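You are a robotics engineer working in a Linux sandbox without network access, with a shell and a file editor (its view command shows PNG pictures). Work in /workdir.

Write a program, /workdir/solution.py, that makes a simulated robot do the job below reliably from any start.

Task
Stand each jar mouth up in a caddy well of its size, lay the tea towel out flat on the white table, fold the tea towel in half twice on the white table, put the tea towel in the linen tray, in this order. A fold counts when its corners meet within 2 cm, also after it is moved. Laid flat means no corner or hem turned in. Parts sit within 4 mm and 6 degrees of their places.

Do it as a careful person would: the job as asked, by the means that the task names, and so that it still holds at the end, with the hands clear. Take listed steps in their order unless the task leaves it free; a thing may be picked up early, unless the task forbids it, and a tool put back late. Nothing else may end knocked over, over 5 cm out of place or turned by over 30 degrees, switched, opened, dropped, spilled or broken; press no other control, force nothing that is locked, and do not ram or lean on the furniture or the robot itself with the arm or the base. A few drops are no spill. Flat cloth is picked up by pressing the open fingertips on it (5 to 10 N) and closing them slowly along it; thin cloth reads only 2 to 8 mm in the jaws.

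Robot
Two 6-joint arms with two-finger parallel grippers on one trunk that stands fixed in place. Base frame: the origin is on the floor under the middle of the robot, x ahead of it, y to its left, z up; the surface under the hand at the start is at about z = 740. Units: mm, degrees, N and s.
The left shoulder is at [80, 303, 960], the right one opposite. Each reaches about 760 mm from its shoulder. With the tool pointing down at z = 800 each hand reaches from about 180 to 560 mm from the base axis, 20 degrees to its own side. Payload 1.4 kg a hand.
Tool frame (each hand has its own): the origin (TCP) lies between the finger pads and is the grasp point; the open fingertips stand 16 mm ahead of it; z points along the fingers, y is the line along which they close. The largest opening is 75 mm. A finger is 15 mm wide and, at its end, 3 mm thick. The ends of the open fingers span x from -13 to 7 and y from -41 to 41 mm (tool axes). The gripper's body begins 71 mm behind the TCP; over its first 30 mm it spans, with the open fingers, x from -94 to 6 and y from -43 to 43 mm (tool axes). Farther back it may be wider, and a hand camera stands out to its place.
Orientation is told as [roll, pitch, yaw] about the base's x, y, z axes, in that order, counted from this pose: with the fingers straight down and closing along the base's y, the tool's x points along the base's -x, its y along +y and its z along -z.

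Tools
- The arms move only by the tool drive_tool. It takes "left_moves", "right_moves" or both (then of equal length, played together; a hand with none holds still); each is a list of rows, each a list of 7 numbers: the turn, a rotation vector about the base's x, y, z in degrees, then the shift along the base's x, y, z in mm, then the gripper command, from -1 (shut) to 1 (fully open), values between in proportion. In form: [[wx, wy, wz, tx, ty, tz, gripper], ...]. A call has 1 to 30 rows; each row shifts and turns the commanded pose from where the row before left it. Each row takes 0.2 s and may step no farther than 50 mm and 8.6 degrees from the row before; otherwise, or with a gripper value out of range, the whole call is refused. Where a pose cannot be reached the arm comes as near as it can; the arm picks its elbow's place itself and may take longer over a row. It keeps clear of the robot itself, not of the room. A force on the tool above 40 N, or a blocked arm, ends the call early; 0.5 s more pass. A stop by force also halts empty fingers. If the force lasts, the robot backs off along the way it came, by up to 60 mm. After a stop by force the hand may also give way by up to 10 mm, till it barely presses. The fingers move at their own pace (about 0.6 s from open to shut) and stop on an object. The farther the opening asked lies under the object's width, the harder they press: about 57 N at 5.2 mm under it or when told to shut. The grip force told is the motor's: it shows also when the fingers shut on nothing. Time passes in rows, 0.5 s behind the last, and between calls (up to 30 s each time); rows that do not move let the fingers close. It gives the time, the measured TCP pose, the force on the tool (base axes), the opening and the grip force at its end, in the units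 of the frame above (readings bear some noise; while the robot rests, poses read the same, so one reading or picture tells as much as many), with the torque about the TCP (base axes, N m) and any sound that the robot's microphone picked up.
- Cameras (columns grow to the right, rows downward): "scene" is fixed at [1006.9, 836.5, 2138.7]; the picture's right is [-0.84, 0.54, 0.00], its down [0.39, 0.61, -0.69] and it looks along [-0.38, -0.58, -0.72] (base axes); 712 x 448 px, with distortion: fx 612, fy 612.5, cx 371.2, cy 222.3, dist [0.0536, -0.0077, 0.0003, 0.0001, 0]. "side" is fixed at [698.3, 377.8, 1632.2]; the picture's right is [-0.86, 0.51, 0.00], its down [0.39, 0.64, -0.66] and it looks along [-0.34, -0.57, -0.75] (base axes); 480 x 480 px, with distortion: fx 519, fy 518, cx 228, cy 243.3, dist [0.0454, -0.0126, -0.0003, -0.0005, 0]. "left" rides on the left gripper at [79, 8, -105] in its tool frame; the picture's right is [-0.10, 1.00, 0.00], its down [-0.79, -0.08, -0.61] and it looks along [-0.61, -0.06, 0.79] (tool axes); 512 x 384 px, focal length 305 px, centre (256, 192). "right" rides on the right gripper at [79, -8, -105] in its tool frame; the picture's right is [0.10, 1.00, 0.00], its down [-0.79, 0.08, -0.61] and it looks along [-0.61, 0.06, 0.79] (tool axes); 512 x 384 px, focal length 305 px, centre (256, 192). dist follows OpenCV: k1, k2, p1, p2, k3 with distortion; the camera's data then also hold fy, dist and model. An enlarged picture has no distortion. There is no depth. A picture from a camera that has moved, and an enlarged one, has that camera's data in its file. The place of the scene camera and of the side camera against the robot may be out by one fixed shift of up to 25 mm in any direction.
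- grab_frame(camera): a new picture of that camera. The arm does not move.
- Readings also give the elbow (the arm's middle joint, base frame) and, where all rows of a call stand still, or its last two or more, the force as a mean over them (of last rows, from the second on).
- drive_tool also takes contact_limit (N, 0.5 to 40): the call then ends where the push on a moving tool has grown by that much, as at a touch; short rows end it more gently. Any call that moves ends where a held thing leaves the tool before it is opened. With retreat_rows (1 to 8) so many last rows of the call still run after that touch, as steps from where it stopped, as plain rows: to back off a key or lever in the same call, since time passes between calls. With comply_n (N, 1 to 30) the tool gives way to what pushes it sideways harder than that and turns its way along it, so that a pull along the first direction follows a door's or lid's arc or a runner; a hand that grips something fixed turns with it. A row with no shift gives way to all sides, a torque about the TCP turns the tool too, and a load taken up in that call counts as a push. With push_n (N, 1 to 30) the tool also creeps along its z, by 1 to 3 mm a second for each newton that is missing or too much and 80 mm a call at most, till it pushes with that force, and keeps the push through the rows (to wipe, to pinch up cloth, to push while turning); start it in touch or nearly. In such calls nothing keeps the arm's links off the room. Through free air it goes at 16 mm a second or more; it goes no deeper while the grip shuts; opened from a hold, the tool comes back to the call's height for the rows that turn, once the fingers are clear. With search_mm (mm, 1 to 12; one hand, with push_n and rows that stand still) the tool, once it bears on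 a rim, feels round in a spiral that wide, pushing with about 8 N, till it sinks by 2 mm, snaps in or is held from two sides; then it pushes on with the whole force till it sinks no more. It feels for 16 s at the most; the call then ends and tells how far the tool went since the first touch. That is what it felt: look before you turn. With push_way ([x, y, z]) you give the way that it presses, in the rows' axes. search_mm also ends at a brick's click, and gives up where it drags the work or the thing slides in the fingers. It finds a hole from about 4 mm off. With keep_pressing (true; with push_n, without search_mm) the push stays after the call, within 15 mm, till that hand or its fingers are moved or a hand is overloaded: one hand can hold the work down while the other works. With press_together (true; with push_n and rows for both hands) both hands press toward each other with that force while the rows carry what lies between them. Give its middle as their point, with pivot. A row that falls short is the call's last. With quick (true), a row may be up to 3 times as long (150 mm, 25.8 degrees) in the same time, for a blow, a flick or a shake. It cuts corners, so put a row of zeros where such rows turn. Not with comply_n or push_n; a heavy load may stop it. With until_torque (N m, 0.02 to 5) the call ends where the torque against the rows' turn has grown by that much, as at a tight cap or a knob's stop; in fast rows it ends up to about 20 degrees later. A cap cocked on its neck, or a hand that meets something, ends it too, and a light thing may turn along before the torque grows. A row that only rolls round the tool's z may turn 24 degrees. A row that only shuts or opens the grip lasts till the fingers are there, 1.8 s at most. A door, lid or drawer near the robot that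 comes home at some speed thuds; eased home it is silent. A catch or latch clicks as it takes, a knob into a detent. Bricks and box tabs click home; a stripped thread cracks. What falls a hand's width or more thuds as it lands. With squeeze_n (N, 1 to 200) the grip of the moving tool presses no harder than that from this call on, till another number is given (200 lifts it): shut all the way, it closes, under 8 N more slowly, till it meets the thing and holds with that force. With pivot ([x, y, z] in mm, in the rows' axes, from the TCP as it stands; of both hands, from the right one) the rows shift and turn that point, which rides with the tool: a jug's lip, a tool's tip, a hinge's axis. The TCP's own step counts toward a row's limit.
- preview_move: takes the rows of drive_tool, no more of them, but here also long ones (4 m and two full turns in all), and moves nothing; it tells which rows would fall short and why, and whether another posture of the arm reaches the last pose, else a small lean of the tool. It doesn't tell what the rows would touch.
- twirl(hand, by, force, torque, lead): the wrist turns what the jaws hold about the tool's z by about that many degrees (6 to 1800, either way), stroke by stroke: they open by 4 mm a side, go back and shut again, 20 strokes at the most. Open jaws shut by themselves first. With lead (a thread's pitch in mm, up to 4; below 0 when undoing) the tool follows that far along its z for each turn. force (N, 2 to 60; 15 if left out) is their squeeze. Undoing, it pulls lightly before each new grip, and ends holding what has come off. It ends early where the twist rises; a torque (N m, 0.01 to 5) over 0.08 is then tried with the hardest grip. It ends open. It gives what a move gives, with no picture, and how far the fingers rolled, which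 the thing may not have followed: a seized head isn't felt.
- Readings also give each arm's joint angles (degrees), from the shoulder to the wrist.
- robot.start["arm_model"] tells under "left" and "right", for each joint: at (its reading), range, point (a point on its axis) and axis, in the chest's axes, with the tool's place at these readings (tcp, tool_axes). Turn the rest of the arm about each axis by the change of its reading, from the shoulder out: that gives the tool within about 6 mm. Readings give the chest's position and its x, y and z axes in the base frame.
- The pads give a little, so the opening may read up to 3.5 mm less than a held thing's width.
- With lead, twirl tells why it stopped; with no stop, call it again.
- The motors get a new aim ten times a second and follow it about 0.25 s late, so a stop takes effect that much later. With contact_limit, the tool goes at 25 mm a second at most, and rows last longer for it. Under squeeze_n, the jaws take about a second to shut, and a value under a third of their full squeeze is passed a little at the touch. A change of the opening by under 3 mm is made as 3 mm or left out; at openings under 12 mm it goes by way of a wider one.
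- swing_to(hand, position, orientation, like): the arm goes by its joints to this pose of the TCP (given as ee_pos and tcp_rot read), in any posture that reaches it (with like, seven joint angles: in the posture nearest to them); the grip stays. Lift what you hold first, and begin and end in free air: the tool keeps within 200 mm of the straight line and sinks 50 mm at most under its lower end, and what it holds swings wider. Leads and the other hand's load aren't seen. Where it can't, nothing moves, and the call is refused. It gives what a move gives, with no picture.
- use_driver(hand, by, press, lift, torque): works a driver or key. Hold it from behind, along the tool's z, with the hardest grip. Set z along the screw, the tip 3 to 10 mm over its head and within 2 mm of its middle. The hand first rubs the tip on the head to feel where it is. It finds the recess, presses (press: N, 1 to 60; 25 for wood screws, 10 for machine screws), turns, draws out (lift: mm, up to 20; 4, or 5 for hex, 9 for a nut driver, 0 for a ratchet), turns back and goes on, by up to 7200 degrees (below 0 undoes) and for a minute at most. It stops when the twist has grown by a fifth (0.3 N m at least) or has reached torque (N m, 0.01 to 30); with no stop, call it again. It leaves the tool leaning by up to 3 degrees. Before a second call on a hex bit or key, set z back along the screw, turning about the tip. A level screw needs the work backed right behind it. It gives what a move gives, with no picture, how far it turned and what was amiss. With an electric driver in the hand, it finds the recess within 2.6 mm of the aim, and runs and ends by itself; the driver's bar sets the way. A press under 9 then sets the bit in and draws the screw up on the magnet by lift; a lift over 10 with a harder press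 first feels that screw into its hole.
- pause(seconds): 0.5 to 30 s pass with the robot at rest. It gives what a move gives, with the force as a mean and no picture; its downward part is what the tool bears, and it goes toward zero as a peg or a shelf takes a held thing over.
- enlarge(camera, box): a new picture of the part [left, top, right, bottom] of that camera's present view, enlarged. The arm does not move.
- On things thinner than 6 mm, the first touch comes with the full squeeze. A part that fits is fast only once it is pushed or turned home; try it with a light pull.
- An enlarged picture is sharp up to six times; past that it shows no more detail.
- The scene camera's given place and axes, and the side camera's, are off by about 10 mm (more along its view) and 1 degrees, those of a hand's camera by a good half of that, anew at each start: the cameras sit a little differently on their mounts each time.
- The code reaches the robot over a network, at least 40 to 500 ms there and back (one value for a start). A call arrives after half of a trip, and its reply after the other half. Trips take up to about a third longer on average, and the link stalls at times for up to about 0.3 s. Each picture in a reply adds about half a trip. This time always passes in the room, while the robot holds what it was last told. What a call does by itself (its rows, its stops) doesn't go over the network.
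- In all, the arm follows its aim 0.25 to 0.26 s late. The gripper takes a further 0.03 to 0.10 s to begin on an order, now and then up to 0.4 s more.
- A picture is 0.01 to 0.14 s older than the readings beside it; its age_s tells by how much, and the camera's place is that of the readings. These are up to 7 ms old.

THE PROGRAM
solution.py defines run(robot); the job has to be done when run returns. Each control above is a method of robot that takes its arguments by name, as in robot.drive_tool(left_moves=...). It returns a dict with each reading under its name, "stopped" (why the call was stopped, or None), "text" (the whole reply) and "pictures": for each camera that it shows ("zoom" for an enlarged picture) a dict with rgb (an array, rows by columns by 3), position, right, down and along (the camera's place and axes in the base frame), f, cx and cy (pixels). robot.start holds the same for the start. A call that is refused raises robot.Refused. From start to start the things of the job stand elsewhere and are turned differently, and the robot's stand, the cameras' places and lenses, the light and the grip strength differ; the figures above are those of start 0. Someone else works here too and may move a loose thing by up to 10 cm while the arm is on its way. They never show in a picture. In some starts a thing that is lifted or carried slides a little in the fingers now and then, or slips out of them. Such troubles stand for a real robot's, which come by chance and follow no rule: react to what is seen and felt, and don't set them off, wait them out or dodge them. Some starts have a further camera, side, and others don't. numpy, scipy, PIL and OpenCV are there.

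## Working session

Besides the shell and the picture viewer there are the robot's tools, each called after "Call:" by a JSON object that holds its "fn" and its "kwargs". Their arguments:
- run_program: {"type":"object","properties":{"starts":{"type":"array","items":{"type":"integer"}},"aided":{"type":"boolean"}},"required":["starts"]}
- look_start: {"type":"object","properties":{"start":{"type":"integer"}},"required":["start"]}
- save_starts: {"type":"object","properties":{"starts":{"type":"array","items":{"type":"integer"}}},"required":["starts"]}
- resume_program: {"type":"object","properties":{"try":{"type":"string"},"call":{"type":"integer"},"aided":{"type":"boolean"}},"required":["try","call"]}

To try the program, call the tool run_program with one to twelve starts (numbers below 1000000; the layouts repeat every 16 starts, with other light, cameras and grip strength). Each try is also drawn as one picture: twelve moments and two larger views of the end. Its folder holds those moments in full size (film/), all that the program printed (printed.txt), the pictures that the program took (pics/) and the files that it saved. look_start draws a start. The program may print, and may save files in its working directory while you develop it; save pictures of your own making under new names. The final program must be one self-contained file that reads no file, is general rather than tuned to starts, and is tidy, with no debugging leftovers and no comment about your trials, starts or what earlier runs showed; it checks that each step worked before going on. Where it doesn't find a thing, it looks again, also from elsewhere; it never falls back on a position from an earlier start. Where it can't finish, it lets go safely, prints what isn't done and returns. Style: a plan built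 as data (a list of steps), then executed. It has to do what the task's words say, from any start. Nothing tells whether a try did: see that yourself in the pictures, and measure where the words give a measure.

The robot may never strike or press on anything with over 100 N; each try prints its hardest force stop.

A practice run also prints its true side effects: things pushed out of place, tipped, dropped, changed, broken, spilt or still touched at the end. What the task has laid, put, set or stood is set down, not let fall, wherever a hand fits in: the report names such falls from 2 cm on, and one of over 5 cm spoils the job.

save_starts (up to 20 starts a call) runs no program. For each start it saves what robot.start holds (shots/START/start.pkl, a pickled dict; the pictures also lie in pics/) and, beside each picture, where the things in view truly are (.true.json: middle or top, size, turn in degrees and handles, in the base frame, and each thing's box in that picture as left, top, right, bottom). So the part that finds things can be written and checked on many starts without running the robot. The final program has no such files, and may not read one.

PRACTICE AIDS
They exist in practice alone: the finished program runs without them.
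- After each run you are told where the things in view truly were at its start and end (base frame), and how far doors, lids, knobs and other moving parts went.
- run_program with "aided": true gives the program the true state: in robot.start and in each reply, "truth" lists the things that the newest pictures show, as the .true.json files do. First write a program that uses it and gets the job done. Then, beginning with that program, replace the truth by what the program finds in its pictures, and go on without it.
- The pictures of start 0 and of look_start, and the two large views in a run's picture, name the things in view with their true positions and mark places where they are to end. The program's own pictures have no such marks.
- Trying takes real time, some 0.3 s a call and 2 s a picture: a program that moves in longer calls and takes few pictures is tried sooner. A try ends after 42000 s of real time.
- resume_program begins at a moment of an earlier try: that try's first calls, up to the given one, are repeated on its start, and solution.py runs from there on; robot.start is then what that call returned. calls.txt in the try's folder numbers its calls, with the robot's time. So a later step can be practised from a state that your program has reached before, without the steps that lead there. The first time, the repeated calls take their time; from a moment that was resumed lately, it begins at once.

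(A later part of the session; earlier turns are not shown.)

```bash
cd /workdir && cat src/72_towel_haul.py
```

```text
# ------------------------------------------------------------------------------- hauling the towel

HOVER, NEAR, LOOSE_HOLD = 70.0, 20.0, 20.0
HAND_ANGLES = [np.arange(-75, 76, 15) * DEG, np.arange(-70, 91, 10) * DEG, np.arange(-60, 61, 15) * DEG]
SUBSTEPS, TOP = 6, 4


@dataclass
class Pinch:
    """How the fingers take up cloth and put it down.

    They come down this far open, with their middle `lead` outward of the point at which they meet,
    which lies `depth` inside the cloth. They press with `force`, the outer finger lower by the angle
    `cant`, and stay open by `bulk` at least when they have caught enough. `strictness` tells how much
    the direction in which they close matters, `firmness` how much their slant does and `within` how
    much the place does. They draw the cloth over the table by `drag` and let go at the height `drop`,
    opening as far as at first or to `parting`.
    """
    opening: float
    lead: float
    strictness: float
    within: float
    drop: float
    depth: float = 35.0
    drag: float = 70.0
    force: float = 4.0
    bulk: float = 1.4
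    cant: float = 0.0
    firmness: float = 1.0
    parting: float | None = None


CORNER_PINCH = Pinch(opening=54, lead=27, strictness=3, within=6, drop=28, cant=2.5 * DEG)
TOP_LAYER_PINCH = Pinch(opening=42, lead=0, strictness=3, within=4, drop=25)
MIDDLE_PINCH = Pinch(opening=48, lead=0, strictness=6, within=2.5, drop=13, drag=120, force=7)
DOUBLE_CORNER_PINCH = Pinch(opening=64, lead=32, strictness=6, within=3, drop=20, force=6, bulk=1, cant=3.2 * DEG, firmness=5)
CREASE_PINCH = Pinch(opening=72, lead=0, strictness=12, within=2.5, drop=10, drag=140, force=8, cant=-3 * DEG)
HOOK = Pinch(opening=46, lead=0, strictness=12, within=1.5, drop=14, cant=58 * DEG, firmness=15, parting=14)
RESTING_TOUCH = Pinch(opening=14, lead=0, strictness=0.1, within=15, drop=0, force=2)
WIDE_TOUCH = Pinch(opening=70, lead=0, strictness=30, within=8, drop=0, force=5, firmness=30)
NUDGE = Pinch(opening=37, lead=0, strictness=40, within=2.5, drop=0, force=12, firmness=30)
SCOOP = Pinch(opening=40, lead=0, strictness=12, within=5, drop=16, force=2, cant=58 * DEG, firmness=15, parting=22)


@dataclass
class Pull:
    """What one hand does with the towel.

    The fingers meet at the first point of the track, let go at its last point and then move on by
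    `sweep`. `outward` is the heading of the line of the fingers that is wanted at each point, and
    `flips` are the ways round that the hand may be. By `mark` its camera checks the first point.
    """
    arm: Arm
    kind: Pinch
    track: np.ndarray
    outward: np.ndarray
    sweep: np.ndarray
    mark: Patch | None = None
    flips: tuple = (0.0, np.pi)
    tilt: np.ndarray | float = 0.0
    roll: np.ndarray | float = 0.0

    def attitude(self, outward, tilt, roll, flip, twist, lean, cant):
        wanted = turn_about(2, outward + np.pi / 2 + twist) @ turn_about(0, self.kind.cant + tilt) @ turn_about(2, flip + roll)
        return wanted @ turn_about(0, cant) @ attitude(0, lean)


def cheapest_sequence(costs, axes, weight):
    """The cheapest way through one grid of costs after the other; steps cost their square.

    It never moves along the first axis. Returns the cost and the values of the axes on the way.
    """
    totals = [costs[0]]
    for cost in costs[1:]:
        total = totals[-1]
        for index, axis in enumerate(axes[1:], 1):
            steps = weight * (axis[:, None] - axis) ** 2
            total = np.moveaxis((np.moveaxis(total, index, -1)[..., None] + steps).min(axis=-2), -1, index)
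        totals.append(total + cost)
    grid = np.stack(np.meshgrid(*axes, indexing="ij"), axis=-1).reshape(-1, len(axes))
    way = [grid[totals[-1].argmin()]]
    for total in totals[-2::-1]:
        steps = np.where(grid[:, 0] == way[0][0], weight * norm(grid - way[0]) ** 2, np.inf)
        way.insert(0, grid[(total.ravel() + steps).argmin()])
    return totals[-1].min(), np.array(way)


class Haul:
    """One or two hands pinch the towel, take it along their tracks and let go of it.

    A hand's path has a station every SUBSTEPS: over the first point of its track, at each point,
    at the end of the sweep and over that.
    """

    def __init__(self, station, *pulls):
        self.station, self.rig, self.room = station, station.rig, station.room
        self.pulls, self.arms = {pull.arm: pull for pull in pulls}, [pull.arm for pull in pulls]
        self.paths, costs = {}, {}
        for pull in pulls * len(pulls):
            costs[pull.arm], self.paths[pull.arm] = self.steer(pull)
            self.cost = sum(costs.values())
            if self.cost > 1e3 or len(self.paths) == len(pulls) and self.mutual_gap > 20:
                return
        self.cost += 1e3 * (self.mutual_gap < 8)

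    def gap(self, arm, joints, other, index):
        return gap_between(arm, joints, other, self.paths[other][index], [self.pulls[a].kind.opening for a in (arm, other)])

    @property
    def mutual_gap(self):
        arm, other = self.arms[0], self.arms[-1]
        return np.inf if arm is other else self.gap(arm, self.paths[arm], other, slice(None)).min()

    def steer(self, pull):
        """The cost and the joint path of the best attitudes of a hand along its track."""
        arm, other, kind = pull.arm, self.rig.other(pull.arm), pull.kind
        spot, beyond = pull.track[0] + kind.lead * heading(pull.outward[0]), pull.track[-1] + pull.sweep
        tips = np.vstack([spot + HOVER * UP, spot, pull.track[1:], beyond, beyond + HOVER * UP])
        wanted = np.pad(np.column_stack(np.broadcast_arrays(pull.outward, pull.tilt, pull.roll)), ((1, 2), (0, 0)), mode="edge")
        axes, costs = [np.array(pull.flips), *HAND_ANGLES], []
        flip, twist, lean, cant = np.meshgrid(*axes, indexing="ij")
        for index, tip in enumerate(tips):
            joints = arm.reach_tip(tip, pull.attitude(*wanted[index], flip, twist, lean, cant))
            margin = 6 + 2 * arm.slack(joints) / DEG
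            usable = (margin > 6) & ((index != 1) | (cant == 0))
            for opening in np.linspace(kind.opening, 0, 4 if index == 1 else 1):
                margin[usable] = np.minimum(margin[usable], self.room.clearance(arm, joints[usable], opening) - 4)
            usable &= margin > 0
            if not usable.any():
                return np.inf, None
            if other in self.paths:
                gaps = self.gap(arm, joints[usable], other, index * SUBSTEPS)
                margin[usable] = np.minimum(margin[usable], np.maximum(gaps - 14, (gaps - 14) / 6))
            posture = kind.strictness * twist ** 2 + kind.firmness * (cant ** 2 + 0.3 * lean ** 2)
            posture *= 3 if index in (1, len(tips) - 3) else 0.3
            costs.append(np.where(usable, 3 * np.exp(-np.maximum(margin, -20) / 7) + posture, 1e4))
        cost, angles = cheapest_sequence(costs, axes, 2.0)
        stations = np.arange(len(tips)) * SUBSTEPS
        steps = resample(np.column_stack([tips, wanted, angles]), stations, np.arange(stations[-1] + 1))
        path = arm.reach_tip(steps[:, :3], pull.attitude(*steps[:, 3:].T))
        is_sound = (arm.slack(path).min() > -2.5 * DEG and abs(np.diff(path, axis=0)).max() < 20 * DEG
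                    and self.room.clearance(arm, path, kind.opening).min() > 2)
        return cost + 1e3 * (not is_sound), path

    def posture(self, arm, station, shift=0.0):
        """An arm's posture at a station of its path, with the hand shifted."""
        return arm.shift_tip(self.paths[arm][station * SUBSTEPS - (station < 0)], shift)

    @property
    def turn(self):
        """The angle by which the haul turns the towel."""
        one, *others = self.pulls.values()
        headings = bearing(one.track - others[0].track) if others else one.outward
        return headings[-1] - headings[0]

    @property
    def lay(self):
        """The way in which the haul lays the towel down."""
        track = self.pulls[self.arms[-1]].track
        return unit(at_height(track[-1] - track[-3], 0.0))

    def hover(self, arms):
        for arm in arms:
            arm.opening = self.pulls[arm].kind.opening
            self.station.travel(arm, self.paths[arm][0], rest=2)

    def sight(self, arm):
        """How far the cloth lies beside where a hand expects it, as far as its camera can tell."""
        mark = self.pulls[arm].mark
        if not mark:
            return np.zeros(3)
        view = self.station.look(self.station.cameras[arm.name])
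        findings = [replace(mark, corner=mark.corner + rise * UP).locate(view) for rise in range(-9, 10, 3)]
        match, shift = max(findings, key=lambda finding: finding[0])
        return shift * (match > 0.6)

    def shift(self, arm, shift, first=0):
        self.paths[arm][first:] = arm.shift_tip(self.paths[arm][first:], shift)

    def approach(self, towel):
        station = self.station
        station.park(*[arm for arm in station.arms if arm not in self.arms] or self.arms[1:])
        self.hover(self.arms)
        if any(map(towel.has_moved, station.watch(surroundings(towel.outline, 60)))):
            raise Trouble("the tea towel has been moved")
        for arm in self.arms:
            self.shift(arm, self.sight(arm))

    def press(self, arms, force):
        """Presses open fingertips on their spots; those that come down beside them try again."""
        shifts = {arm: np.zeros(3) for arm in arms}
        for attempt in range(4):
            self.rig.follow({arm: straight(arm, arm.joints, self.posture(arm, 1, shift + NEAR * UP))
                             for arm, shift in shifts.items()}, speed=0.4, rest=0)
            self.rig.follow({arm: [self.posture(arm, 1, shift - 3 * UP)] for arm, shift in shifts.items()},
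                            speed=0.15, press=force, rest=2)
            misses = {arm: at_height(arm.tip - arm.tip_at(self.posture(arm, 1)), 0.0) for arm in shifts}
            shifts = {arm: shifts[arm] - 0.8 * miss for arm, miss in misses.items()
                      if norm(miss) > self.pulls[arm].kind.within + attempt}
            if not shifts:
                return

    def shut(self, aims, opening=0.0):
        """Closes jaws at some aims, going on when the gathering cloth is taken for a slip."""
        for _ in range(3):
            with suppress(Slip):
                self.rig.send({arm: [aim] * 2 for arm, aim in aims.items()}, [opening] * 2)
                return

    def clamp(self, arm, posture, share):
        """Shuts a hand that lies on its side, lowering it by a share of its opening towards the lower finger."""
        across = arm.pose[1][:, 1]
        with suppress(Slip):
            self.rig.follow({arm: [arm.shift_tip(posture, -share * arm.opening * np.sign(across[2]) * across)]}, speed=0.15, opening=4.0)
        self.shut({arm: arm.aim})

    def lift(self, arms, height):
        with suppress(Slip):
            self.rig.follow({arm: [arm.shift_tip(arm.joints, height * UP)] for arm in arms}, rest=2)

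    def gather(self, arms, kind):
        """Closes pressed fingers slowly along the cloth, keeping up the push."""
        aims = {}
        for arm in arms:
            tool = arm.pose[1]
            line = at_height(tool[:, 1], 0.0) * (tool[:, 1] @ heading(self.pulls[arm].outward[0]))
            canted = arm.reach_tip(arm.tip, tilted(0.6 * kind.cant * line) @ tool)
            aims[arm] = arm.aim + np.outer(np.linspace(0.3, 1, 5), arm.shift_tip(canted, -kind.lead * line) - arm.joints)
        with suppress(Slip):
            self.rig.send(aims, np.linspace(kind.opening, LOOSE_HOLD, 5))
        for opening in (LOOSE_HOLD, 0.0):
            self.shut({arm: aim[-1] for arm, aim in aims.items()}, opening)

    def pinch(self, arms):
        """Takes up the cloth, trying again and harder where the fingers catch too little."""
        kind = self.pulls[arms[0]].kind
        for attempt in range(4):
            self.press(arms, kind.force + 1.5 * attempt)
            self.gather(arms, kind)
            self.lift(arms, 10)
            arms = [arm for arm in arms if arm.width < kind.bulk]
            if not arms:
                return
            self.rig.follow({arm: [self.posture(arm, 1, NEAR * UP)] for arm in arms}, speed=0.3)
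            self.rig.set_jaws(dict.fromkeys(arms, kind.opening))
        raise Trouble("the fingers do not catch the towel")

    def advance(self, first, last, speed=0.6):
        """Follows a part of the paths; cloth that slips from one hand in the air is still laid down by the other."""
        parts = {arm: path[first:last + 1] for arm, path in self.paths.items()}
        try:
            self.rig.follow(parts, speed, rest=2)
        except Slip:
            reached = first + sum(norm(part - arm.joints) for arm, part in parts.items()).argmin()
            if reached < 2.5 * SUBSTEPS:
                raise
            self.advance(reached, last, speed)

    def span(self, index):
        return norm(np.subtract(*(arm.tip_at(path[index]) for arm, path in self.paths.items())))

    def stretch(self, first, last):
        """Parts the hands along their paths till the cloth holds them back, and keeps them that far apart."""
        one, two = self.arms
        steps = int(np.clip(np.ceil((self.span(last) - self.span(first)) / 35), 1, last - first))
        for index in np.linspace(first, last, steps + 1)[1:].round().astype(int):
            self.advance(index, index, speed=0.3)
            if self.span(index) - norm(one.tip - two.tip) > 22:
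                break
        inward = unit(two.tip - one.tip) * max(self.span(last) - norm(one.tip - two.tip), 0) / 2
        self.shift(one, inward, last)
        self.shift(two, -inward, last)

    def carry(self):
        first, top = 2 * SUBSTEPS, (TOP + 1) * SUBSTEPS
        if len(self.arms) == 2:
            self.advance(first, top)
            first = top + SUBSTEPS
            self.stretch(top, first)
        self.advance(first, -2 * SUBSTEPS - 1)
        self.rig.settle({arm: self.posture(arm, -2) for arm in self.arms}, within=6, tries=1)

    def release(self, arms):
        self.rig.set_jaws({arm: self.pulls[arm].kind.parting or self.pulls[arm].kind.opening for arm in arms})
        self.rig.follow({arm: self.paths[arm][-2 * SUBSTEPS:] for arm in arms}, speed=0.35)

    def rise(self):
        """Takes the fingertips straight up off the cloth."""
        with suppress(Slip):
            self.rig.follow({arm: arm.shift_tip(np.tile(arm.joints, (3, 1)), np.outer([15, 40, HOVER], UP))
                             for arm in self.arms}, speed=0.4)

    def run(self, towel):
        self.approach(towel)
        self.pinch(self.arms)
        self.carry()
        self.release(self.arms)


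class Hooking(Haul):
    """The second hand lifts a corner of the towel, so that the first can put a finger under all layers,
    run it along the edge and shut on it there."""

    def run(self, towel):
        hook, helper = self.arms
        self.approach(towel)
        self.pinch([helper])
        for first, last, speed in ((2, 3, 0.4), (3, 6, 0.2)):
            self.advance(first * SUBSTEPS, last * SUBSTEPS, speed)
            self.rig.settle({hook: self.posture(hook, last)}, within=HOOK.within, tries=3)
        self.clamp(hook, self.posture(hook, 6), 0.3)
        self.rig.follow({helper: self.paths[helper][6 * SUBSTEPS:-2 * SUBSTEPS]}, speed=0.3)
        self.release([helper])
        if hook.width < HOOK.bulk:
            raise Trouble("the finger does not get under the towel")


class Doubling(Haul):
    """Lifts the halved towel by its middle line. A pinch at its open side would take the top layer alone,
    so the first hand hooks it there; the second then pinches the crease."""

    def __init__(self, station, hook, pinch, hooking):
        super().__init__(station, hook, pinch)
        self.hooking, self.cost = hooking, self.cost + hooking.cost

    def gather(self, arms, kind):
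        """The stiff crease is pushed up into an arch, and that is gripped clear of the table."""
        (arm,) = arms
        with suppress(Slip):
            self.rig.send({arm: [arm.aim] * 5}, np.linspace(kind.opening, kind.opening / 2, 5))
        raised = arm.shift_tip(arm.joints, 10 * UP)
        with suppress(Slip):
            self.rig.follow({arm: [(arm.joints + raised) / 2]})
            self.rig.settle({arm: raised}, within=3, tries=3)
        self.shut({arm: arm.aim})

    def run(self, towel):
        hook, helper = self.arms
        self.station.park(helper)
        self.hover([hook])
        self.hooking.shift(hook, self.sight(hook))
        self.hooking.run(towel)
        self.hover([helper])
        self.shift(helper, self.sight(helper))
        self.pinch([helper])
        self.carry()
        self.release([hook])
        self.release([helper])


class Towing(Haul):
    """The hand lies on its side, runs its lower finger over the table under the second crease and draws the towel by that."""

    def run(self, towel):
        (arm,) = self.arms
        self.approach(towel)
        self.press([arm], SCOOP.force)
        self.rig.follow({arm: self.paths[arm][SUBSTEPS:2 * SUBSTEPS + 1]}, speed=0.12, press=SCOOP.force, rest=2, sliding=True)
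        self.clamp(arm, arm.joints, 0.45)
        if arm.width < SCOOP.bulk:
            raise Trouble("the finger does not get under the towel")
        self.advance(3 * SUBSTEPS, -2 * SUBSTEPS - 1, speed=0.4)
        self.rig.settle({arm: self.posture(arm, -2)}, within=4, tries=2)
        self.release([arm])


class Slide(Haul):
    """Fingertips that rest on the towel move all its layers over the table together."""

    def run(self, towel):
        force = self.pulls[self.arms[0]].kind.force
        self.approach(towel)
        self.press(self.arms, force)
        self.rig.follow({arm: path[SUBSTEPS:-2 * SUBSTEPS] for arm, path in self.paths.items()},
                        speed=0.4, press=force, rest=2, sliding=True)
        self.rise()


class Nudge(Haul):
    """One finger pins the layers that stick out, while the other draws the uppermost one towards it."""

    def run(self, towel):
        self.approach(towel)
        self.press(self.arms, NUDGE.force)
        with suppress(Slip):
            self.rig.send({arm: [arm.aim] * 3 for arm in self.arms}, NUDGE.opening - np.linspace(0, 16, 4)[1:])
        self.rise()


@dataclass
class Option:
    """A haul that is not worked out yet, with a rough cost."""
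    cost: float
    pulls: list
    make: Callable = Haul

    def __lt__(self, other):
        return self.cost < other.cost


def best_haul(station, options, enough=5):
    """The best of the first few options that the arms can carry out."""
    found = []
    for option in sorted(options):
        haul = option.make(station, *option.pulls)
        if haul.cost < 1e3:
            found.append((option.cost + haul.cost, haul))
        if len(found) == enough:
            break
    return min(found, key=lambda pair: pair[0], default=(0, None))[1]
```

```bash
cd /workdir && cat src/40_find.py src/55_survey.py; cat dev/x_full.py 2>/dev/null || cat x_full.py
```

```text
# ---------------------------------------------------------------------------- finding rigid things

def find_round_holes(view):
    """Middles and radii of dark, wooden, round spots at the height of the caddy's top."""
    picture = blur(view.rgb, 0.8)
    red, warmth = picture[..., 0].copy(), (picture[..., 0] - picture[..., 2]) / (picture[..., 0] + 10)
    ring, holes = heading(np.arange(0, 2 * np.pi, 0.4)), []
    for level in range(40, 235, 10):
        contours, _ = cv2.findContours((red < level).astype(np.uint8), cv2.RETR_LIST, cv2.CHAIN_APPROX_NONE)
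        for contour in contours:
            if not 24 <= len(contour) <= 900:
                continue
            outline = view.on_plane(contour[:, 0], CADDY_TOP)[:, :2]
            if not 30 < np.ptp(outline, axis=0).max() < 100:
                continue
            middle, (short, long), angle = cv2.fitEllipse(outline.astype(np.float32))
            if not (30 < short < 85 and long < 1.4 * short):
                continue
            roughness = norm((outline - middle) @ turn_about(2, angle * DEG)[:2, :2] / [short, long]).std() * 2
            middle, radius = at_height(middle, CADDY_TOP), (short + long) / 4
            inner, outer = (view.project(middle + k * radius * ring) for k in (0.6, 1.22))
            if (roughness < 0.06 and np.median(sample(red, inner, 255)) < level
                    and np.median(sample(warmth, outer, 0)) > 0.2):
                holes.append((roughness, middle, radius))
    kept = []
    for _, middle, radius in sorted(holes, key=lambda hole: hole[0]):
        if all(norm(middle - other) > 25 for other, _ in kept):
            kept.append((middle, radius))
    return kept[:8]


def find_caddy(view):
    """The caddy's place as the view shows it, with the wells it was told by; or None."""
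    holes, best = find_round_holes(view), None
    for first, last in itertools.permutations(range(len(holes)), 2):
        for i, j in ((0, 3), (0, 2), (1, 3)):
            step = (holes[last][0] - holes[first][0]) / (WELL_PLACES[j] - WELL_PLACES[i])
            scale, origin = norm(step), holes[first][0] - WELL_PLACES[i] * step
            wells, score = {}, -abs(np.log(scale))
            for well, (x, size) in enumerate(zip(WELL_PLACES, WELL_RADII)):
                for middle, radius in holes:
                    misfit = norm(middle - origin - x * step) / 6 + abs(radius / scale - size) / 5
                    if misfit < 1.3:
                        wells[well], score = middle, score + 2 - misfit
            if 0.75 < scale < 1.33 and len(wells) >= 3 and (best is None or score > best[0]):
                best = (score, [origin[0], origin[1], bearing(step)], wells)
    return best and best[1:]


def align_to_wells(view, caddy, wells):
    """Shifts a view's pose till the caddy's wells lie where they were seen."""
    pixels = view.project(np.array(list(wells.values())))
    points = caddy.to_room(np.array([[WELL_PLACES[well], 0, CADDY_TOP] for well in wells]))
    solve_pose(view, points.repeat(2, 0), pixels.repeat(2, 0), np.tile(np.eye(2), (len(wells), 1)), 100)


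class Grid:
    """A level square of cells, onto which pictures are mapped as if seen from above."""

    def __init__(self, middle, half, cell):
        self.cell, self.origin = cell, np.asarray(middle, float)[:2] - half
        self.points = self.origin + square(np.arange(0, 2 * half + cell / 2, cell))

    def map(self, view, image, z, outside=0.0):
        return sample(image, view.project(at_height(self.points, z)), outside)

    def shown(self, view, z):
        """Which cells a view shows at height z."""
        return (self.map(view, view.unhidden(), z) > 0.9) & (view.depth(at_height(self.points, z)) > 50)

    def merge(self, views, z, feature):
        """The mean of a feature of the mapped pictures; steep views count most."""
        total = weight = 0.0
        for view in views:
            scale = self.cell * view.focal / max(view.position[2] - z, 200)
            colours = self.map(view, blur(view.rgb, max(0.6, 0.25 * scale)), z)
            steepness = unit(view.position - at_height(self.points, z))[..., 2]
            share = np.float32(cv2.erode(np.uint8(self.shown(view, z)), disc(2)) * steepness)
            total, weight = total + share * feature(colours), weight + share
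        return total / (weight + 0.2)

    def to_room(self, cells):
        return self.origin + self.cell * np.asarray(cells, float)

    def to_cells(self, points):
        return (np.asarray(points)[..., :2] - self.origin) / self.cell


def best_rectangle(grid, evidence, half, allowed):
    """The score and place of the oblong whose sides have most `evidence(outward normal)`."""
    middle, size = (len(allowed) - 1) / 2, allowed.shape
    reach, best = np.round(half / grid.cell).astype(int), (-np.inf, None)
    for degrees in np.arange(0, 180, grid.cell / half[0] / DEG):
        warp = cv2.getRotationMatrix2D((middle, middle), degrees, 1)
        axes, score = turn_about(2, degrees * DEG)[:2, :2], 0
        for axis, way in itertools.product((0, 1), (1, -1)):
            side = cv2.blur(cv2.warpAffine(evidence(np.float32(way * axes[:, axis])), warp, size),
                            tuple(np.roll([1, 2 * reach[1 - axis] - 3], axis).tolist()))
            score = score + np.sqrt(np.maximum(np.roll(side, -way * reach[axis], 1 - axis), 0)) / 4
        _, peak, _, cell = cv2.minMaxLoc(score * cv2.warpAffine(np.float32(allowed), warp, size))
        if peak > best[0]:
            best = (peak, [*grid.to_room(middle + axes @ (np.array(cell) - middle)), degrees * DEG])
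    return best


def edge_directions(shade):
    slopes = np.array(np.gradient(blur(shade, 0.8))[::-1])
    return slopes / (np.hypot(*slopes) + 0.04)


def find_moved_caddy(views, caddy):
    """The score and place of the best match of the caddy's edges near where it was."""
    grid, best = Grid(caddy.middle, 300, 3), (-np.inf, None)
    slopes = grid.merge(views, CADDY_TOP, lambda colours: edge_directions(np.log(colours + 20) @ [2, 0, -1.2]))
    for turn in np.arange(-45, 46, 1.5) * DEG:
        points, normals, _ = Landmark.caddy(caddy.place + [0, 0, turn]).edges
        pattern = np.zeros((111, 111, 2), np.float32)
        columns, rows = np.rint(grid.to_cells(points)).astype(int).T - 45
        pattern[rows, columns] = -normals[:, :2] / len(points)
        _, peak, _, cell = cv2.minMaxLoc(cv2.matchTemplate(np.float32(np.dstack(slopes)), pattern, cv2.TM_CCORR))
        best = max(best, (peak, [*grid.to_room(np.add(cell, 55)), caddy.place[2] + turn]))
    return best


def find_table(views, caddy):
    """The white table is the bright oblong that the caddy stands on or at."""
    grid = Grid(caddy.middle, 1150, 8)
    slopes = grid.merge(views, TABLE_Z, lambda colours: edge_directions(np.log(colours[..., 1:].mean(axis=2) + 20)))
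    near_caddy = norm(grid.points - caddy.middle[:2]) < norm(TABLE_HALF) + 80
    return best_rectangle(grid, lambda normal: -np.tensordot(normal, slopes, 1), TABLE_HALF, near_caddy)


def find_tray(views, table, caddy):
    """The tray's walls show as a dark, colourless frame."""
    def dark_line(colours):
        shade = np.log(colours + 20)
        tint = shade[..., 2] - shade[..., 0]
        coloured = cv2.dilate(np.uint8(abs(tint - cv2.blur(tint, (41, 41))) > 0.2), disc(3))
        depth = cv2.morphologyEx(shade[..., 1], cv2.MORPH_BLACKHAT, disc(7))
        return np.clip(depth / 0.4 - 0.15, 0, 1) * (1 - coloured)

    grid = Grid(table.middle, 600, 4)
    lines = grid.merge(views, (TRAY_TOP + TRAY_FLOOR) / 2, dark_line)
    lines *= (table.outside(grid.points) < -4) & (caddy.outside(grid.points) > 25)
    return best_rectangle(grid, lambda normal: lines, TRAY_HALF - 2, table.outside(grid.points) < -30)


# ------------------------------------------------------------------------- getting to know the room

def sight_caddy(station, view):
    """Registers the caddy in a view whose pose may still be far out; tells whether it was seen."""
    room, calibration = station.room, station.calibration
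    found = view and find_caddy(view)
    if found:
        room.caddy = room.caddy or calibration.add_landmark(Landmark.caddy(found[0]))
        align_to_wells(view, room.caddy, found[1])
    if not (found and calibration.register(view, [room.caddy], reach_mm=7)):
        return False
    calibration.solve()
    return True


def search_caddy(station):
    """Sweeps the hands' cameras over the table till one shows the caddy."""
    for pitch, swivel, arm in itertools.product((75, 55), (0, -35, 35, -70, 70), station.arms):
        posture = np.array([swivel * arm.side, -35, 118, pitch, 0, 0]) * DEG
        if station.clearance(arm, posture) > 25:
            station.travel(arm, posture)
            if sight_caddy(station, station.look(station.cameras[arm.name])):
                return arm
    raise Trouble("the caddy is not in sight")


def calibrate_arm(station, arm, wanted=4):
    """Shows the caddy to a hand's camera from the postures that tell most about the arm."""
    camera, calibration, views, seen, failed = station.cameras[arm.name], station.calibration, [], 0, []

    def worth(joints):
        return (calibration.worth(camera, joints, caddy) - 0.4 * abs(joints - arm.joints).max()
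                - sum(4 * np.exp(-norm(arm.camera(joints)[0] - eye) / 100) for eye in failed))

    for _ in range(3 * wanted):
        caddy = station.room.caddy
        wells = caddy.to_room(np.array([[x, y, CADDY_TOP] for x in range(-135, 136, 45) for y in (-25, 25)]))
        postures, steepness = station.viewpoints(arm, wells, margin=15 if seen else 35)
        lowest = steepness.min(axis=1)
        if not lowest.any():
            continue
        station.visit(arm, sorted(postures[lowest > min(0.45, 0.75 * lowest.max())][:60], key=worth, reverse=True))
        views.append(station.look(camera))
        view = views[-1]
        if view.scale(caddy.middle) < 0.62:
            view = station.look(camera, surroundings(caddy.corners, 25 if seen > 1 else 70))
        if not sight_caddy(station, view):
            failed.append(views[-1].position)
        elif (seen := seen + 1) == wanted:
            break
    if seen < 2:
        raise Trouble(f"the {arm.name} camera did not make out the caddy")
    return views


def calibrate_on_caddy(station):
    """Calibrates all cameras and both arms; fixed cameras that miss the caddy are given up."""
    first, views = search_caddy(station), []
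    for arm in (first, station.rig.other(first)):
        station.park(station.rig.other(arm))
        views += calibrate_arm(station, arm)
        around = at_height(arm.base, TABLE_Z) + square_steps(600, 100)
        views += station.overlook([arm] * 2, around[(around[:, 0] > 0) & (norm(around - arm.base) < 700)])
    corners = station.room.caddy.corners
    station.park(showing=corners)
    for camera in list(station.fixed):
        sight_caddy(station, station.look(camera, surroundings(corners, 130)))
        if not sight_caddy(station, station.look(camera, surroundings(corners, 30))):
            station.fixed.remove(camera)
    return views + [station.look(camera) for camera in station.fixed]


def table_points(table, step=90):
    points = table.to_room(at_height(square_steps(TABLE_HALF[0], step), TABLE_Z))
    return points[table.outside(points) < 0]


def calibrate_on_table(station, views):
    """Finds the table and refines the calibration on its edges and on the fingertips."""
    room, calibration = station.room, station.calibration
    clarity, place = find_table([view.refresh() for view in views], room.caddy)
    if clarity < 0.35:
        raise Trouble("the white table is not in sight")
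    room.table = calibration.add_landmark(Landmark.table(place))
    views = views + station.overlook(station.arms * 2, table_points(room.table))
    for arm in station.arms:
        camera = station.cameras[arm.name]
        tips = find_fingertips(camera, [view for view in views if view.camera is camera])
        if tips is not None:
            calibration.fingertips[camera] = tips
    earlier = len(calibration.sightings)
    for reach in (22, 8):
        del calibration.sightings[earlier:]
        for view in views:
            calibration.register(view.refresh(), [room.table, room.caddy], reach)
        calibration.solve()
    if calibration.misses.std() > 1.6:
        raise Trouble("the pictures do not agree with each other")
    return [view.refresh() for view in views]


def locate_tray(station, views):
    room = station.room
    clarity, place = find_tray(views, room.table, room.caddy)
    if clarity < 0.3:
        raise Trouble("the linen tray is not in sight")
    room.tray = Landmark.tray(place)


def missing_kinds(room):
    loose, wanted = [jar.kind for jar in room.jars if jar.well is None], list(map(kind_for, room.free_wells))
    return [kind for kind in JAR_KINDS if loose.count(kind) < wanted.count(kind)]


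def locate_jars(station, views, least_score=0.24):
    """Finds the jars that stand on the table; those in wells stay as they are known."""
    room = station.room
    room.jars = [jar for jar in room.jars or () if jar.well is not None]
    room.towel = Towel(room, views).footprint
    found = [fit_jar(views, kind, foot, room.jars) for kind in JAR_KINDS for foot in jar_candidates(views, room, kind)]
    for jar, score in sorted(found, key=lambda candidate: -candidate[1]):
        if score > least_score and room.free_space(jar.foot) > jar.kind.radius - 5 and jar.kind in missing_kinds(room):
            room.jars.append(jar)


def locate_caddy(station, arms, views=()):
    """Finds the caddy again near where it was, with the fixed cameras and those of some arms."""
    caddy = station.room.caddy
    around = surroundings(caddy.corners, 90)
    views = [*views, *station.watch(around), *station.overlook(arms, around)]
    clarity, place = find_moved_caddy(views, caddy)
    if clarity > 0.18:
        station.room.move_caddy(place)


def look_for_fallen_jar(station, kind, near, least_hint=0.0):
    """Looks round a point for a jar in any pose, and then closely at what may be that jar."""
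    room = station.room
    for scatter in (55, 10):
        points = at_height(near, TABLE_Z + 30) + square_steps(2 * scatter + 30, scatter + 15)
        views = station.overlook(station.arms * 2, points, enlarged=True) + station.watch(surroundings(points, 30))
        jar, score = fit_fallen_jar(views, room, kind, near, scatter)
        near = jar.middle
        if score < least_hint:
            return
    if score > 0.27:
        wells = [well for well in room.free_wells if kind_for(well) is kind]
        jar.well = next((well for well in wells if jar.is_upright and norm(jar.foot - well_foot(room.caddy, well)) < 8), None)
        room.jars.append(jar)


def look_for_jars(station):
    """Looks for the loose jars around where they were, then all over the table."""
    room, views = station.room, []
    earlier = [jar for jar in room.jars if jar.well is None]
    near = np.array([jar.foot + step for jar in earlier for step in square_steps(100, 100)])
    for points, least_score in ((near, 0.37), (table_points(room.table), 0.34), (table_points(room.table), 0.28)):
        views += station.overlook(station.arms * 2, points if len(points) else table_points(room.table))
        locate_jars(station, views, least_score)
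        for jar in earlier:
            if jar.kind in missing_kinds(room) and all(norm(jar.foot - other.foot) > 15 for other in room.jars):
                look_for_fallen_jar(station, jar.kind, jar.foot)
        if not missing_kinds(room):
            return
    for spot in sorted(table_points(room.table, 150), key=lambda spot: norm(spot - near).min() if earlier else 0):
        for kind in set(missing_kinds(room)):
            look_for_fallen_jar(station, kind, spot, 0.2)


def survey(station):
    station.forget()
    views = calibrate_on_table(station, calibrate_on_caddy(station))
    locate_tray(station, views)
    locate_jars(station, views)
    if missing_kinds(station.room):
        look_for_jars(station)


TIME_CAP=3000
class Enough(Exception): pass
def instrument(robot,st):
    if robot.truth: trace_jars(robot,st)
    watch_work(st,'folds')
    old=TowelWork.haul
    def haul(self,choices):
        if time.time()-SPY.t0>TIME_CAP: raise Enough()
        return old(self,choices)
    TowelWork.haul=haul
    trace('better_places',lambda r,*a:[(round(c),m[:2].round(),round(bearing(ax[:,0])/DEG)) for c,m,ax in r] or ...)
    trace('has_moved',lambda r,*a:r or ...,Towel)
    trace('align',lambda r,*a:[round(l.width) for l in r],TowelWork)
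def experiment(robot):
    plain=make_plan
    def traced_plan(st):
        instrument(robot,st); plan=plain(st)
        for k,step in enumerate(plan):
            def action(f=step.action,step=step,k=k):
                say('STEP',step.aim)
                try: f()
                except Trouble as e: say('STEP FAILED',e); raise
                except Enough: raise
                except Exception: print(traceback.format_exc()); raise
                save(st,'step%d'%k)
            step.action=action
        return plan
    globals()['make_plan']=traced_plan
    try: real_run(robot)
    except Enough: say('ENOUGH')
```

```bash
cd /workdir && sed -n '/^def corner_grip/,/^def middle_lines/p' dev/old/src_0400/74_towel_steps.py; sed -n '/    def spread/,/    def halve/p' dev/old/src_0400/74_towel_steps.py; grep -n "def truth_map" -A22 dev/jr.py
```

```text
def corner_grip(towel, end, along, inward, depth):
    """Where to pinch the corner from which a hem runs `along`."""
    x, y = np.array([along, inward]) @ (towel.points - end).T
    across = y[(abs(x - depth) < 8) & (y > -25)].min(initial=25) + GRIP_INWARD
    return end + across * inward + along * (x[(abs(y - across) < 6) & (x > -25)].min(initial=25) + depth)


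def hem_spreads(station, towel, start, end, kind):
    along = unit(end - start)
    grips = np.array([corner_grip(towel, point, way * along, left_of(along), kind.depth) for point, way in ((start, 1), (end, -1))])
    size = (TOWEL_LENGTH, TOWEL_WIDTH) if norm(end - start) > TOWEL_WIDTH + 15 else (TOWEL_WIDTH, TOWEL_LENGTH)
    return lays(station, grips, (-along, along), unit(grips[1] - grips[0]), size, kind, size[0] - 2 * kind.depth + 25)


def tip_spreads(station, towel, tips, kind):
    """Ways to stretch the towel between two of its tips or, by one tip, to bring it within reach of both hands."""
    outwards = np.array([unit(tip - towel.points[norm(towel.points - tip) < 70].mean(axis=0)) for tip in tips])
    grips = tips - kind.depth * outwards
    if len(tips) == 1:
        return lays(station, grips, outwards, left_of(outwards[0]), (TOWEL_WIDTH / 2, TOWEL_LENGTH), kind)
    return [option for order in ([0, 1], [1, 0]) for option in lays(
        station, grips[order], outwards[order], unit(grips[order[1]] - grips[order[0]]),
        (TOWEL_LENGTH + 50, TOWEL_WIDTH), kind, TOWEL_LENGTH + 45)]


def spreads(station, towel, held, peeling=False):
    """Lists of ways to open the towel, the most promising first; none takes it just where it was last held."""
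    def is_new(*points):
        return any(norm(held - point).min(initial=1e3) > 75 for point in points)

    hems = [hem for hem in towel.hems()
            if hem.alignment > 0.28 and 220 < norm(hem.end - hem.start) < 1.05 * TOWEL_LENGTH and is_new(hem.start, hem.end)]
    for drag in (CORNER_PINCH.drag, 20, -70):
        kind = replace(TOP_LAYER_PINCH if peeling else CORNER_PINCH, drag=drag)
        yield [replace(option, cost=option.cost + hem.flaw / 8) for hem in hems
               for option in hem_spreads(station, towel, hem.start, hem.end, kind)]
    pairs = sorted(itertools.combinations(towel.tips(), 2), key=lambda pair: -norm(pair[0] - pair[1]))
    for tips in [pair for pair in pairs if is_new(*pair)][:3] + [[tip] for tip in towel.tips()]:
        yield tip_spreads(station, towel, np.array(tips), TOP_LAYER_PINCH if peeling else TIP_PINCH)


def middle_lines(corners):
    def spread(self):
        peeling = False
        for _ in range(10):
            if FLAT.fits(self.towel):
                return
            peeling = not peeling and self.towel.area < 0.62 * TOWEL_AREA and self.towel.raggedness < 30
            self.haul(spreads(self.station, self.towel, self.held, peeling))
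        if not FLAT.fits(self.towel):
            raise Trouble("the tea towel does not come to lie flat")

    def halve(self):
1:def truth_map(st,robot):
2-    tt=[t for t in robot.known.values() if t['name']=='white table'][0]; T=Landmark.table([*tt['top'][:2],tt['yaw']*DEG])
3-    return lambda p: st.room.table.to_room(T.to_own(np.array(p,float)))
4-def jar_truth(robot,st,m):
5-    f=truth_map(st,robot); js=robot.thing('washed'); c=robot.known['jar caddy']
6-    if not js: return None
7-    t=min(js,key=lambda t:norm(f(t['centre'])-m.arm.pose[0])); C=Landmark.caddy([*c['centre'][:2],(c['yaw']+90)*DEG])
8-    return ((C.to_own(np.array(t['centre']))-[WELL_PLACES[m.well or 0],0,m.kind.height/2+774])@C.axes.T).round(),t['tilt'],c['centre'][:2],c['yaw']
9-def trace_jars(robot,st):
10-    trace('measure_jar',lambda r,v,k,f,*a:((r[0]-f).round(1),round(float(r[2]),2)) if norm(r[0]-f)>4 or r[2]<.36 else ...)
11-    trace('measure_caddy',lambda r,*a:(r[0][:3].round(1),round(float(r[1]),2)))
12-    trace('next_transfer',lambda t,p:(t.jar.kind.name,t.jar.foot,t.goal.well,t.arm.name,np.array([t.lean,t.pick_yaw,t.place_yaw])/DEG,round(t.merit,1)),JarPlanner)
13-    for n in('enter','seat'): trace(n,lambda r,m,*a:(r,(m.foot-m.mouth).round(),jar_truth(robot,st,m)),JarMove)
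14-    trace('run',lambda r,m:jar_truth(robot,st,m),JarMove)
15-    trace('check_grip',lambda r,m:'SLID' if r else ...,JarMove)
16-    trace('look_for_jars',lambda r,st:[(j.kind.name,j.foot.round(),j.well,(np.array(j.tilt)/DEG).round()) for j in st.room.jars])
17-    trace('fit_fallen_jar',lambda r,*a:(r[0].middle.round(),(r[0].tilt/DEG).round(),round(r[1],2),[(truth_map(st,robot)(t['centre']).round(),t['tilt']) for t in robot.thing('washed') if t['tilt']>5]))
18-    trace('resync',lambda r,*a:'',Rig)
reached tray w/ gaps 40-110; 32/45/39 caddy pushed)
```

```bash
cd /workdir && cat dev/kit3.py; cat src/80_plan.py
```

```text
def towel_truth(st,robot):
    t=robot.known['tea towel']; f=truth_map(st,robot)
    return np.array([f(c) for c in t['own_corners']])
def draw_towel(st,tw,name,true=None,haul=None):
    g=Grid(tw.middle,280,1.25); im=np.dstack([g.merge(tw.views,CLOTH_Z,lambda c:c[...,k]) for k in (2,1,0)])
    im=np.ascontiguousarray(np.clip(im*1.1,0,255).astype(np.uint8)); P=lambda p:tuple(g.to_cells(p).round().astype(int).tolist())
    for p in tw.outline: cv2.circle(im,P(p),0,(0,255,255),1)
    for a,b,al in [(h.start,h.end,h.alignment) for h in tw.hems()]:
        cv2.line(im,P(a),P(b),(0,200,0) if al>.4 else (0,0,255),1); cv2.putText(im,'%.0f %.2f'%(norm(b-a),al),P((a+b)/2-left_of(unit(b-a))*25-[40,0,0]),0,.45,(0,0,0),1)
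    if true is not None:
        for k,c in enumerate(true): cv2.circle(im,P(c),3,(255,0,255),-1); cv2.putText(im,'%d:%.0f'%(k,c[2]-740),P(c),0,.45,(255,0,255),1)
    if haul:
        for p in haul.pulls.values(): u=heading(p.outward[0])*p.kind.opening/2; s=p.track[0]+p.kind.lead*heading(p.outward[0]); cv2.line(im,P(s-u),P(s+u),(0,100,255),3); cv2.line(im,P(p.track[0]),P(p.track[-1]),(0,100,255),1)
    cv2.putText(im,name[:-4],(3,14),0,.5,(0,0,220),1); cv2.imwrite(name,im)
def kind_name(k): return next((n for n,v in globals().items() if isinstance(v,Pinch) and (v.opening,v.lead,v.drop,v.force)==(k.opening,k.lead,k.drop,k.force)),'?').replace('_PINCH','')
def show_haul(h):
    return '%s %s c%.1f gap%.0f turn%.0f '%(type(h).__name__,kind_name(h.pulls[h.arms[0]].kind),h.cost,min(h.mutual_gap,999),h.turn/DEG)+' '.join('%s %s>%s'%(p.arm.name[0],p.track[0,:2].astype(int),p.track[-1,:2].astype(int)) for p in h.pulls.values())
def restore(robot,path):
    import types
    m=types.ModuleType('sol'); sys.modules['sol']=m; m.__dict__.update({k:v for k,v in globals().items() if isinstance(v,type)})
    st,known=pickle.load(open(path,'rb')); st.rig.robot=robot; robot.known={**known,**robot.known}; return st
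def take_over(robot,path):
    st=restore(robot,path)
    for a in st.arms: a.take(robot.start); a.opening=a.width; st.rig.resync(a)
    return st
FILM=[]; CORNERS=[]
def film(st,around,cams,label='',name='film1.png',cols=5):
    for c in cams:
        v=st.look(st.cameras[c.strip('!')]) if c.endswith('!') else st.look(st.cameras[c],around) if c in st.cameras else None
        im=np.zeros((234,312,3),np.uint8)
        if v:
            x=v.rgb[0:255,86:426] if c.endswith('!') else v.rgb; k=min(312/x.shape[1],234/x.shape[0]); x=cv2.resize(x,None,fx=k,fy=k,interpolation=cv2.INTER_AREA)[:234,:312]; im[:x.shape[0],:x.shape[1]]=x[...,::-1]
        cv2.putText(im,f'{label} {c}',(3,14),0,.5,(0,0,220),1); FILM.append(im)
    r=FILM+[0*FILM[0]]*(-len(FILM)%cols); cv2.imwrite(name,np.vstack([np.hstack(r[i:i+cols]) for i in range(0,len(r),cols)]))
def local(c,way): return ((c-c.mean(0))@np.array([way,left_of(way),UP]).T).round().astype(int).tolist()
def gaps(c):
    d=norm(c[:,None]-c); return [int(round(d[i,j])) for i,j in ((0,1),(3,2),(0,3),(1,2),(0,2),(1,3))]
def state(st):
    if not SPY.truth: return ()
    c=towel_truth(st,SPY); return (c-[0,0,740]).round().astype(int).tolist(),gaps(c)
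def grips(h): return [(a.name[0],a.width,round(a.grip_force)) for a in h.arms]
def variant():
    n=int(open('/tmp/variant').read()); open('/tmp/variant','w').write(str(n+1)); say('VARIANT',n); return n
def watch_work(st,filming=True):
    """logging around the real code"""
    def seen(tw,*a,**k):
        tw.tag='t%03d'%SPY.n; c=towel_truth(st,SPY) if SPY.truth else None; draw_towel(st,tw,tw.tag+'.png',c); st.last_towel=tw
        r=tw.tag,'area %.2f seen %.2f rag %.0f'%(tw.area/TOWEL_AREA,tw.share_seen,tw.raggedness),'sides',side_lengths(tw.corners).round()
        if SPY.truth: r+=('true',gaps(c),(c[:,2]-740).round(),'err',norm(tw.corners[:,None,:2]-c[:,:2]).min(0).round(),SPY.known['tea towel'].get('lies_open'))
        save(st,tw.tag)
        return r
    trace('see_towel',seen)
    def sighted(s,h,arm):
        mark=h.pulls[arm].mark; t=''
        if not mark: return ...
        if SPY.truth: c=towel_truth(st,SPY); t=((c[np.argsort(norm(c-mark.corner))[:2]]-mark.corner)@mark.hems.T).round().tolist()
        return arm.name,(mark.hems@s).round(1),'true corners',t
    trace('sight',sighted,Haul)
    def shot(h,label,cams):
        if filming and not isinstance(h,(Slide,Nudge)) and (filming!='folds' or h.pulls[h.arms[0]].kind.strictness>3): film(st,surroundings(at_height(np.mean([p.track[-1] for p in h.pulls.values()],0),TABLE_Z),190),cams,label)
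    miss=lambda h,arms,k:[(a.tip-a.tip_at(h.posture(a,k))).round().astype(int).tolist() for a in arms]
    trace('pinch',lambda r,h,arms:(shot(h,'shut',[arms[0].name+'!']),miss(h,arms,1),grips(h),*state(st))[1:],Haul)
    trace('clamp',lambda r,h,*a:(grips(h),*state(st)),Haul)
    trace('gather',lambda r,h,arms,k:...,Haul)
    trace('carry',lambda r,h:(miss(h,h.arms,-2),grips(h),*state(st)),Haul)
    def wrap_run(C):
        old=C.run
        def run(h,towel):
            say('HAUL',show_haul(h))
            if getattr(towel,'tag',0) and C is not Hooking: draw_towel(st,towel,towel.tag+'.png',towel_truth(st,SPY) if SPY.truth else None,h)
            try: old(h,towel)
            except Trouble as e: say('haul TROUBLE',e); raise
            shot(h,'free',[h.arms[0].name+'!'] if C is Hooking else ['scene'])
            if SPY.truth:
                way=unit(at_height(h.pulls[h.arms[-1]].sweep,0.)+1e-6); c=towel_truth(st,SPY); say('done',*state(st),grips(h) if C is Hooking else '',('local',local(c,way)) if np.ptp(c,axis=0).max()<80 else '')
        C.run=run
    for C in (Haul,Slide,Nudge,Towing,Hooking,Doubling): wrap_run(C)
    def drawn(K,top,label):
        p,H=K.patch.corner,K.patch.hems; Z=1.5; N=int(101*Z); v=K.view
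        im=np.ascontiguousarray(sample(v.rgb,v.project(p+square(np.arange(N)/Z-30)@H),0)[...,::-1]); P=lambda q:tuple(((K.patch.own(q)+30)*Z).round().astype(int).tolist())
        M=np.zeros((N,N),np.uint8); q=((K.patch.own(K.points)+30)*Z).round().astype(int).clip(0,N-1); M[q[:,1],q[:,0]]=1
        cv2.drawContours(im,cv2.findContours(M,cv2.RETR_EXTERNAL,cv2.CHAIN_APPROX_NONE)[0],-1,(0,255,255),1)
        for h in top.hems: cv2.line(im,P(top.corner),P(top.corner+25*h),(0,0,255),1)
        t=''
        if SPY.truth:
            c=towel_truth(st,SPY); near=[k for k in np.argsort(c[:,2]) if norm(c[k]-p)<70]
            for k in near: cv2.circle(im,P(c[k]),2,(255,0,255),-1)
            t=' '.join('c%d%s'%(k,K.patch.own(c[k]).round().astype(int).tolist()) for k in near)
        cv2.putText(im,'%d %s'%(SPY.n,label),(2,11),0,.4,(0,0,220),1); CORNERS.append(im)
        r=CORNERS+[0*im]*(-len(CORNERS)%10); cv2.imwrite('corners.png',np.vstack([np.hstack(r[i:i+10]) for i in range(0,len(r),10)]))
        return '%s at %s top %s true %s'%(label,p[:2].round(),K.patch.own(top.corner).round(),t)
    trace('single_layer',lambda r,K:drawn(K,r[0],'f%.1f'%r[1]),Corner)
    gen=Corner.ledges; Corner.ledges=lambda K:list(gen(K))
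    trace('ledges',lambda r,K:drawn(K,r[0].top,'%.0f@%d %.0f@%d'%(r[0].width,r[0].place,r[1].width,r[1].place)),Corner)
    trace('send',lambda r,*a,**k:r and r[:150] or ...,Rig)
# ---------------------------------------------------------------------------------------- the plan

@dataclass
class Step:
    """A part of the job. If it fails and has tries left, the work goes on `back` steps before it."""
    aim: str
    action: Callable
    tries: int = 1
    back: int = 0


def make_plan(station):
    towel = TowelWork(station)
    return [
        Step("find the things on the table", partial(survey, station), tries=3),
        Step("stand the jars in the caddy", partial(stand_jars, station)),
        Step("lay the tea towel out flat", towel.spread, tries=2),
        Step("fold the tea towel in half", towel.halve, tries=4, back=1),
        Step("fold the tea towel in half again", towel.quarter, tries=3, back=2),
        Step("put the tea towel in the linen tray", towel.stow, tries=3, back=3),
        Step("take the hands clear", station.park, tries=2),
    ]


def run(robot):
    station = Station(robot)
    plan, done = make_plan(station), 0
    while done < len(plan):
        step = plan[done]
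        try:
            step.action()
            done += 1
        except (Trouble, ValueError, IndexError, cv2.error) as trouble:
            step.tries -= 1
            with suppress(Trouble):
                station.let_go()
                station.park()
            if not step.tries:
                print(f"Not done: {'; '.join(step.aim for step in plan[done:-1] or plan[-1:])} ({trouble}).")
                return
            done -= step.back
```

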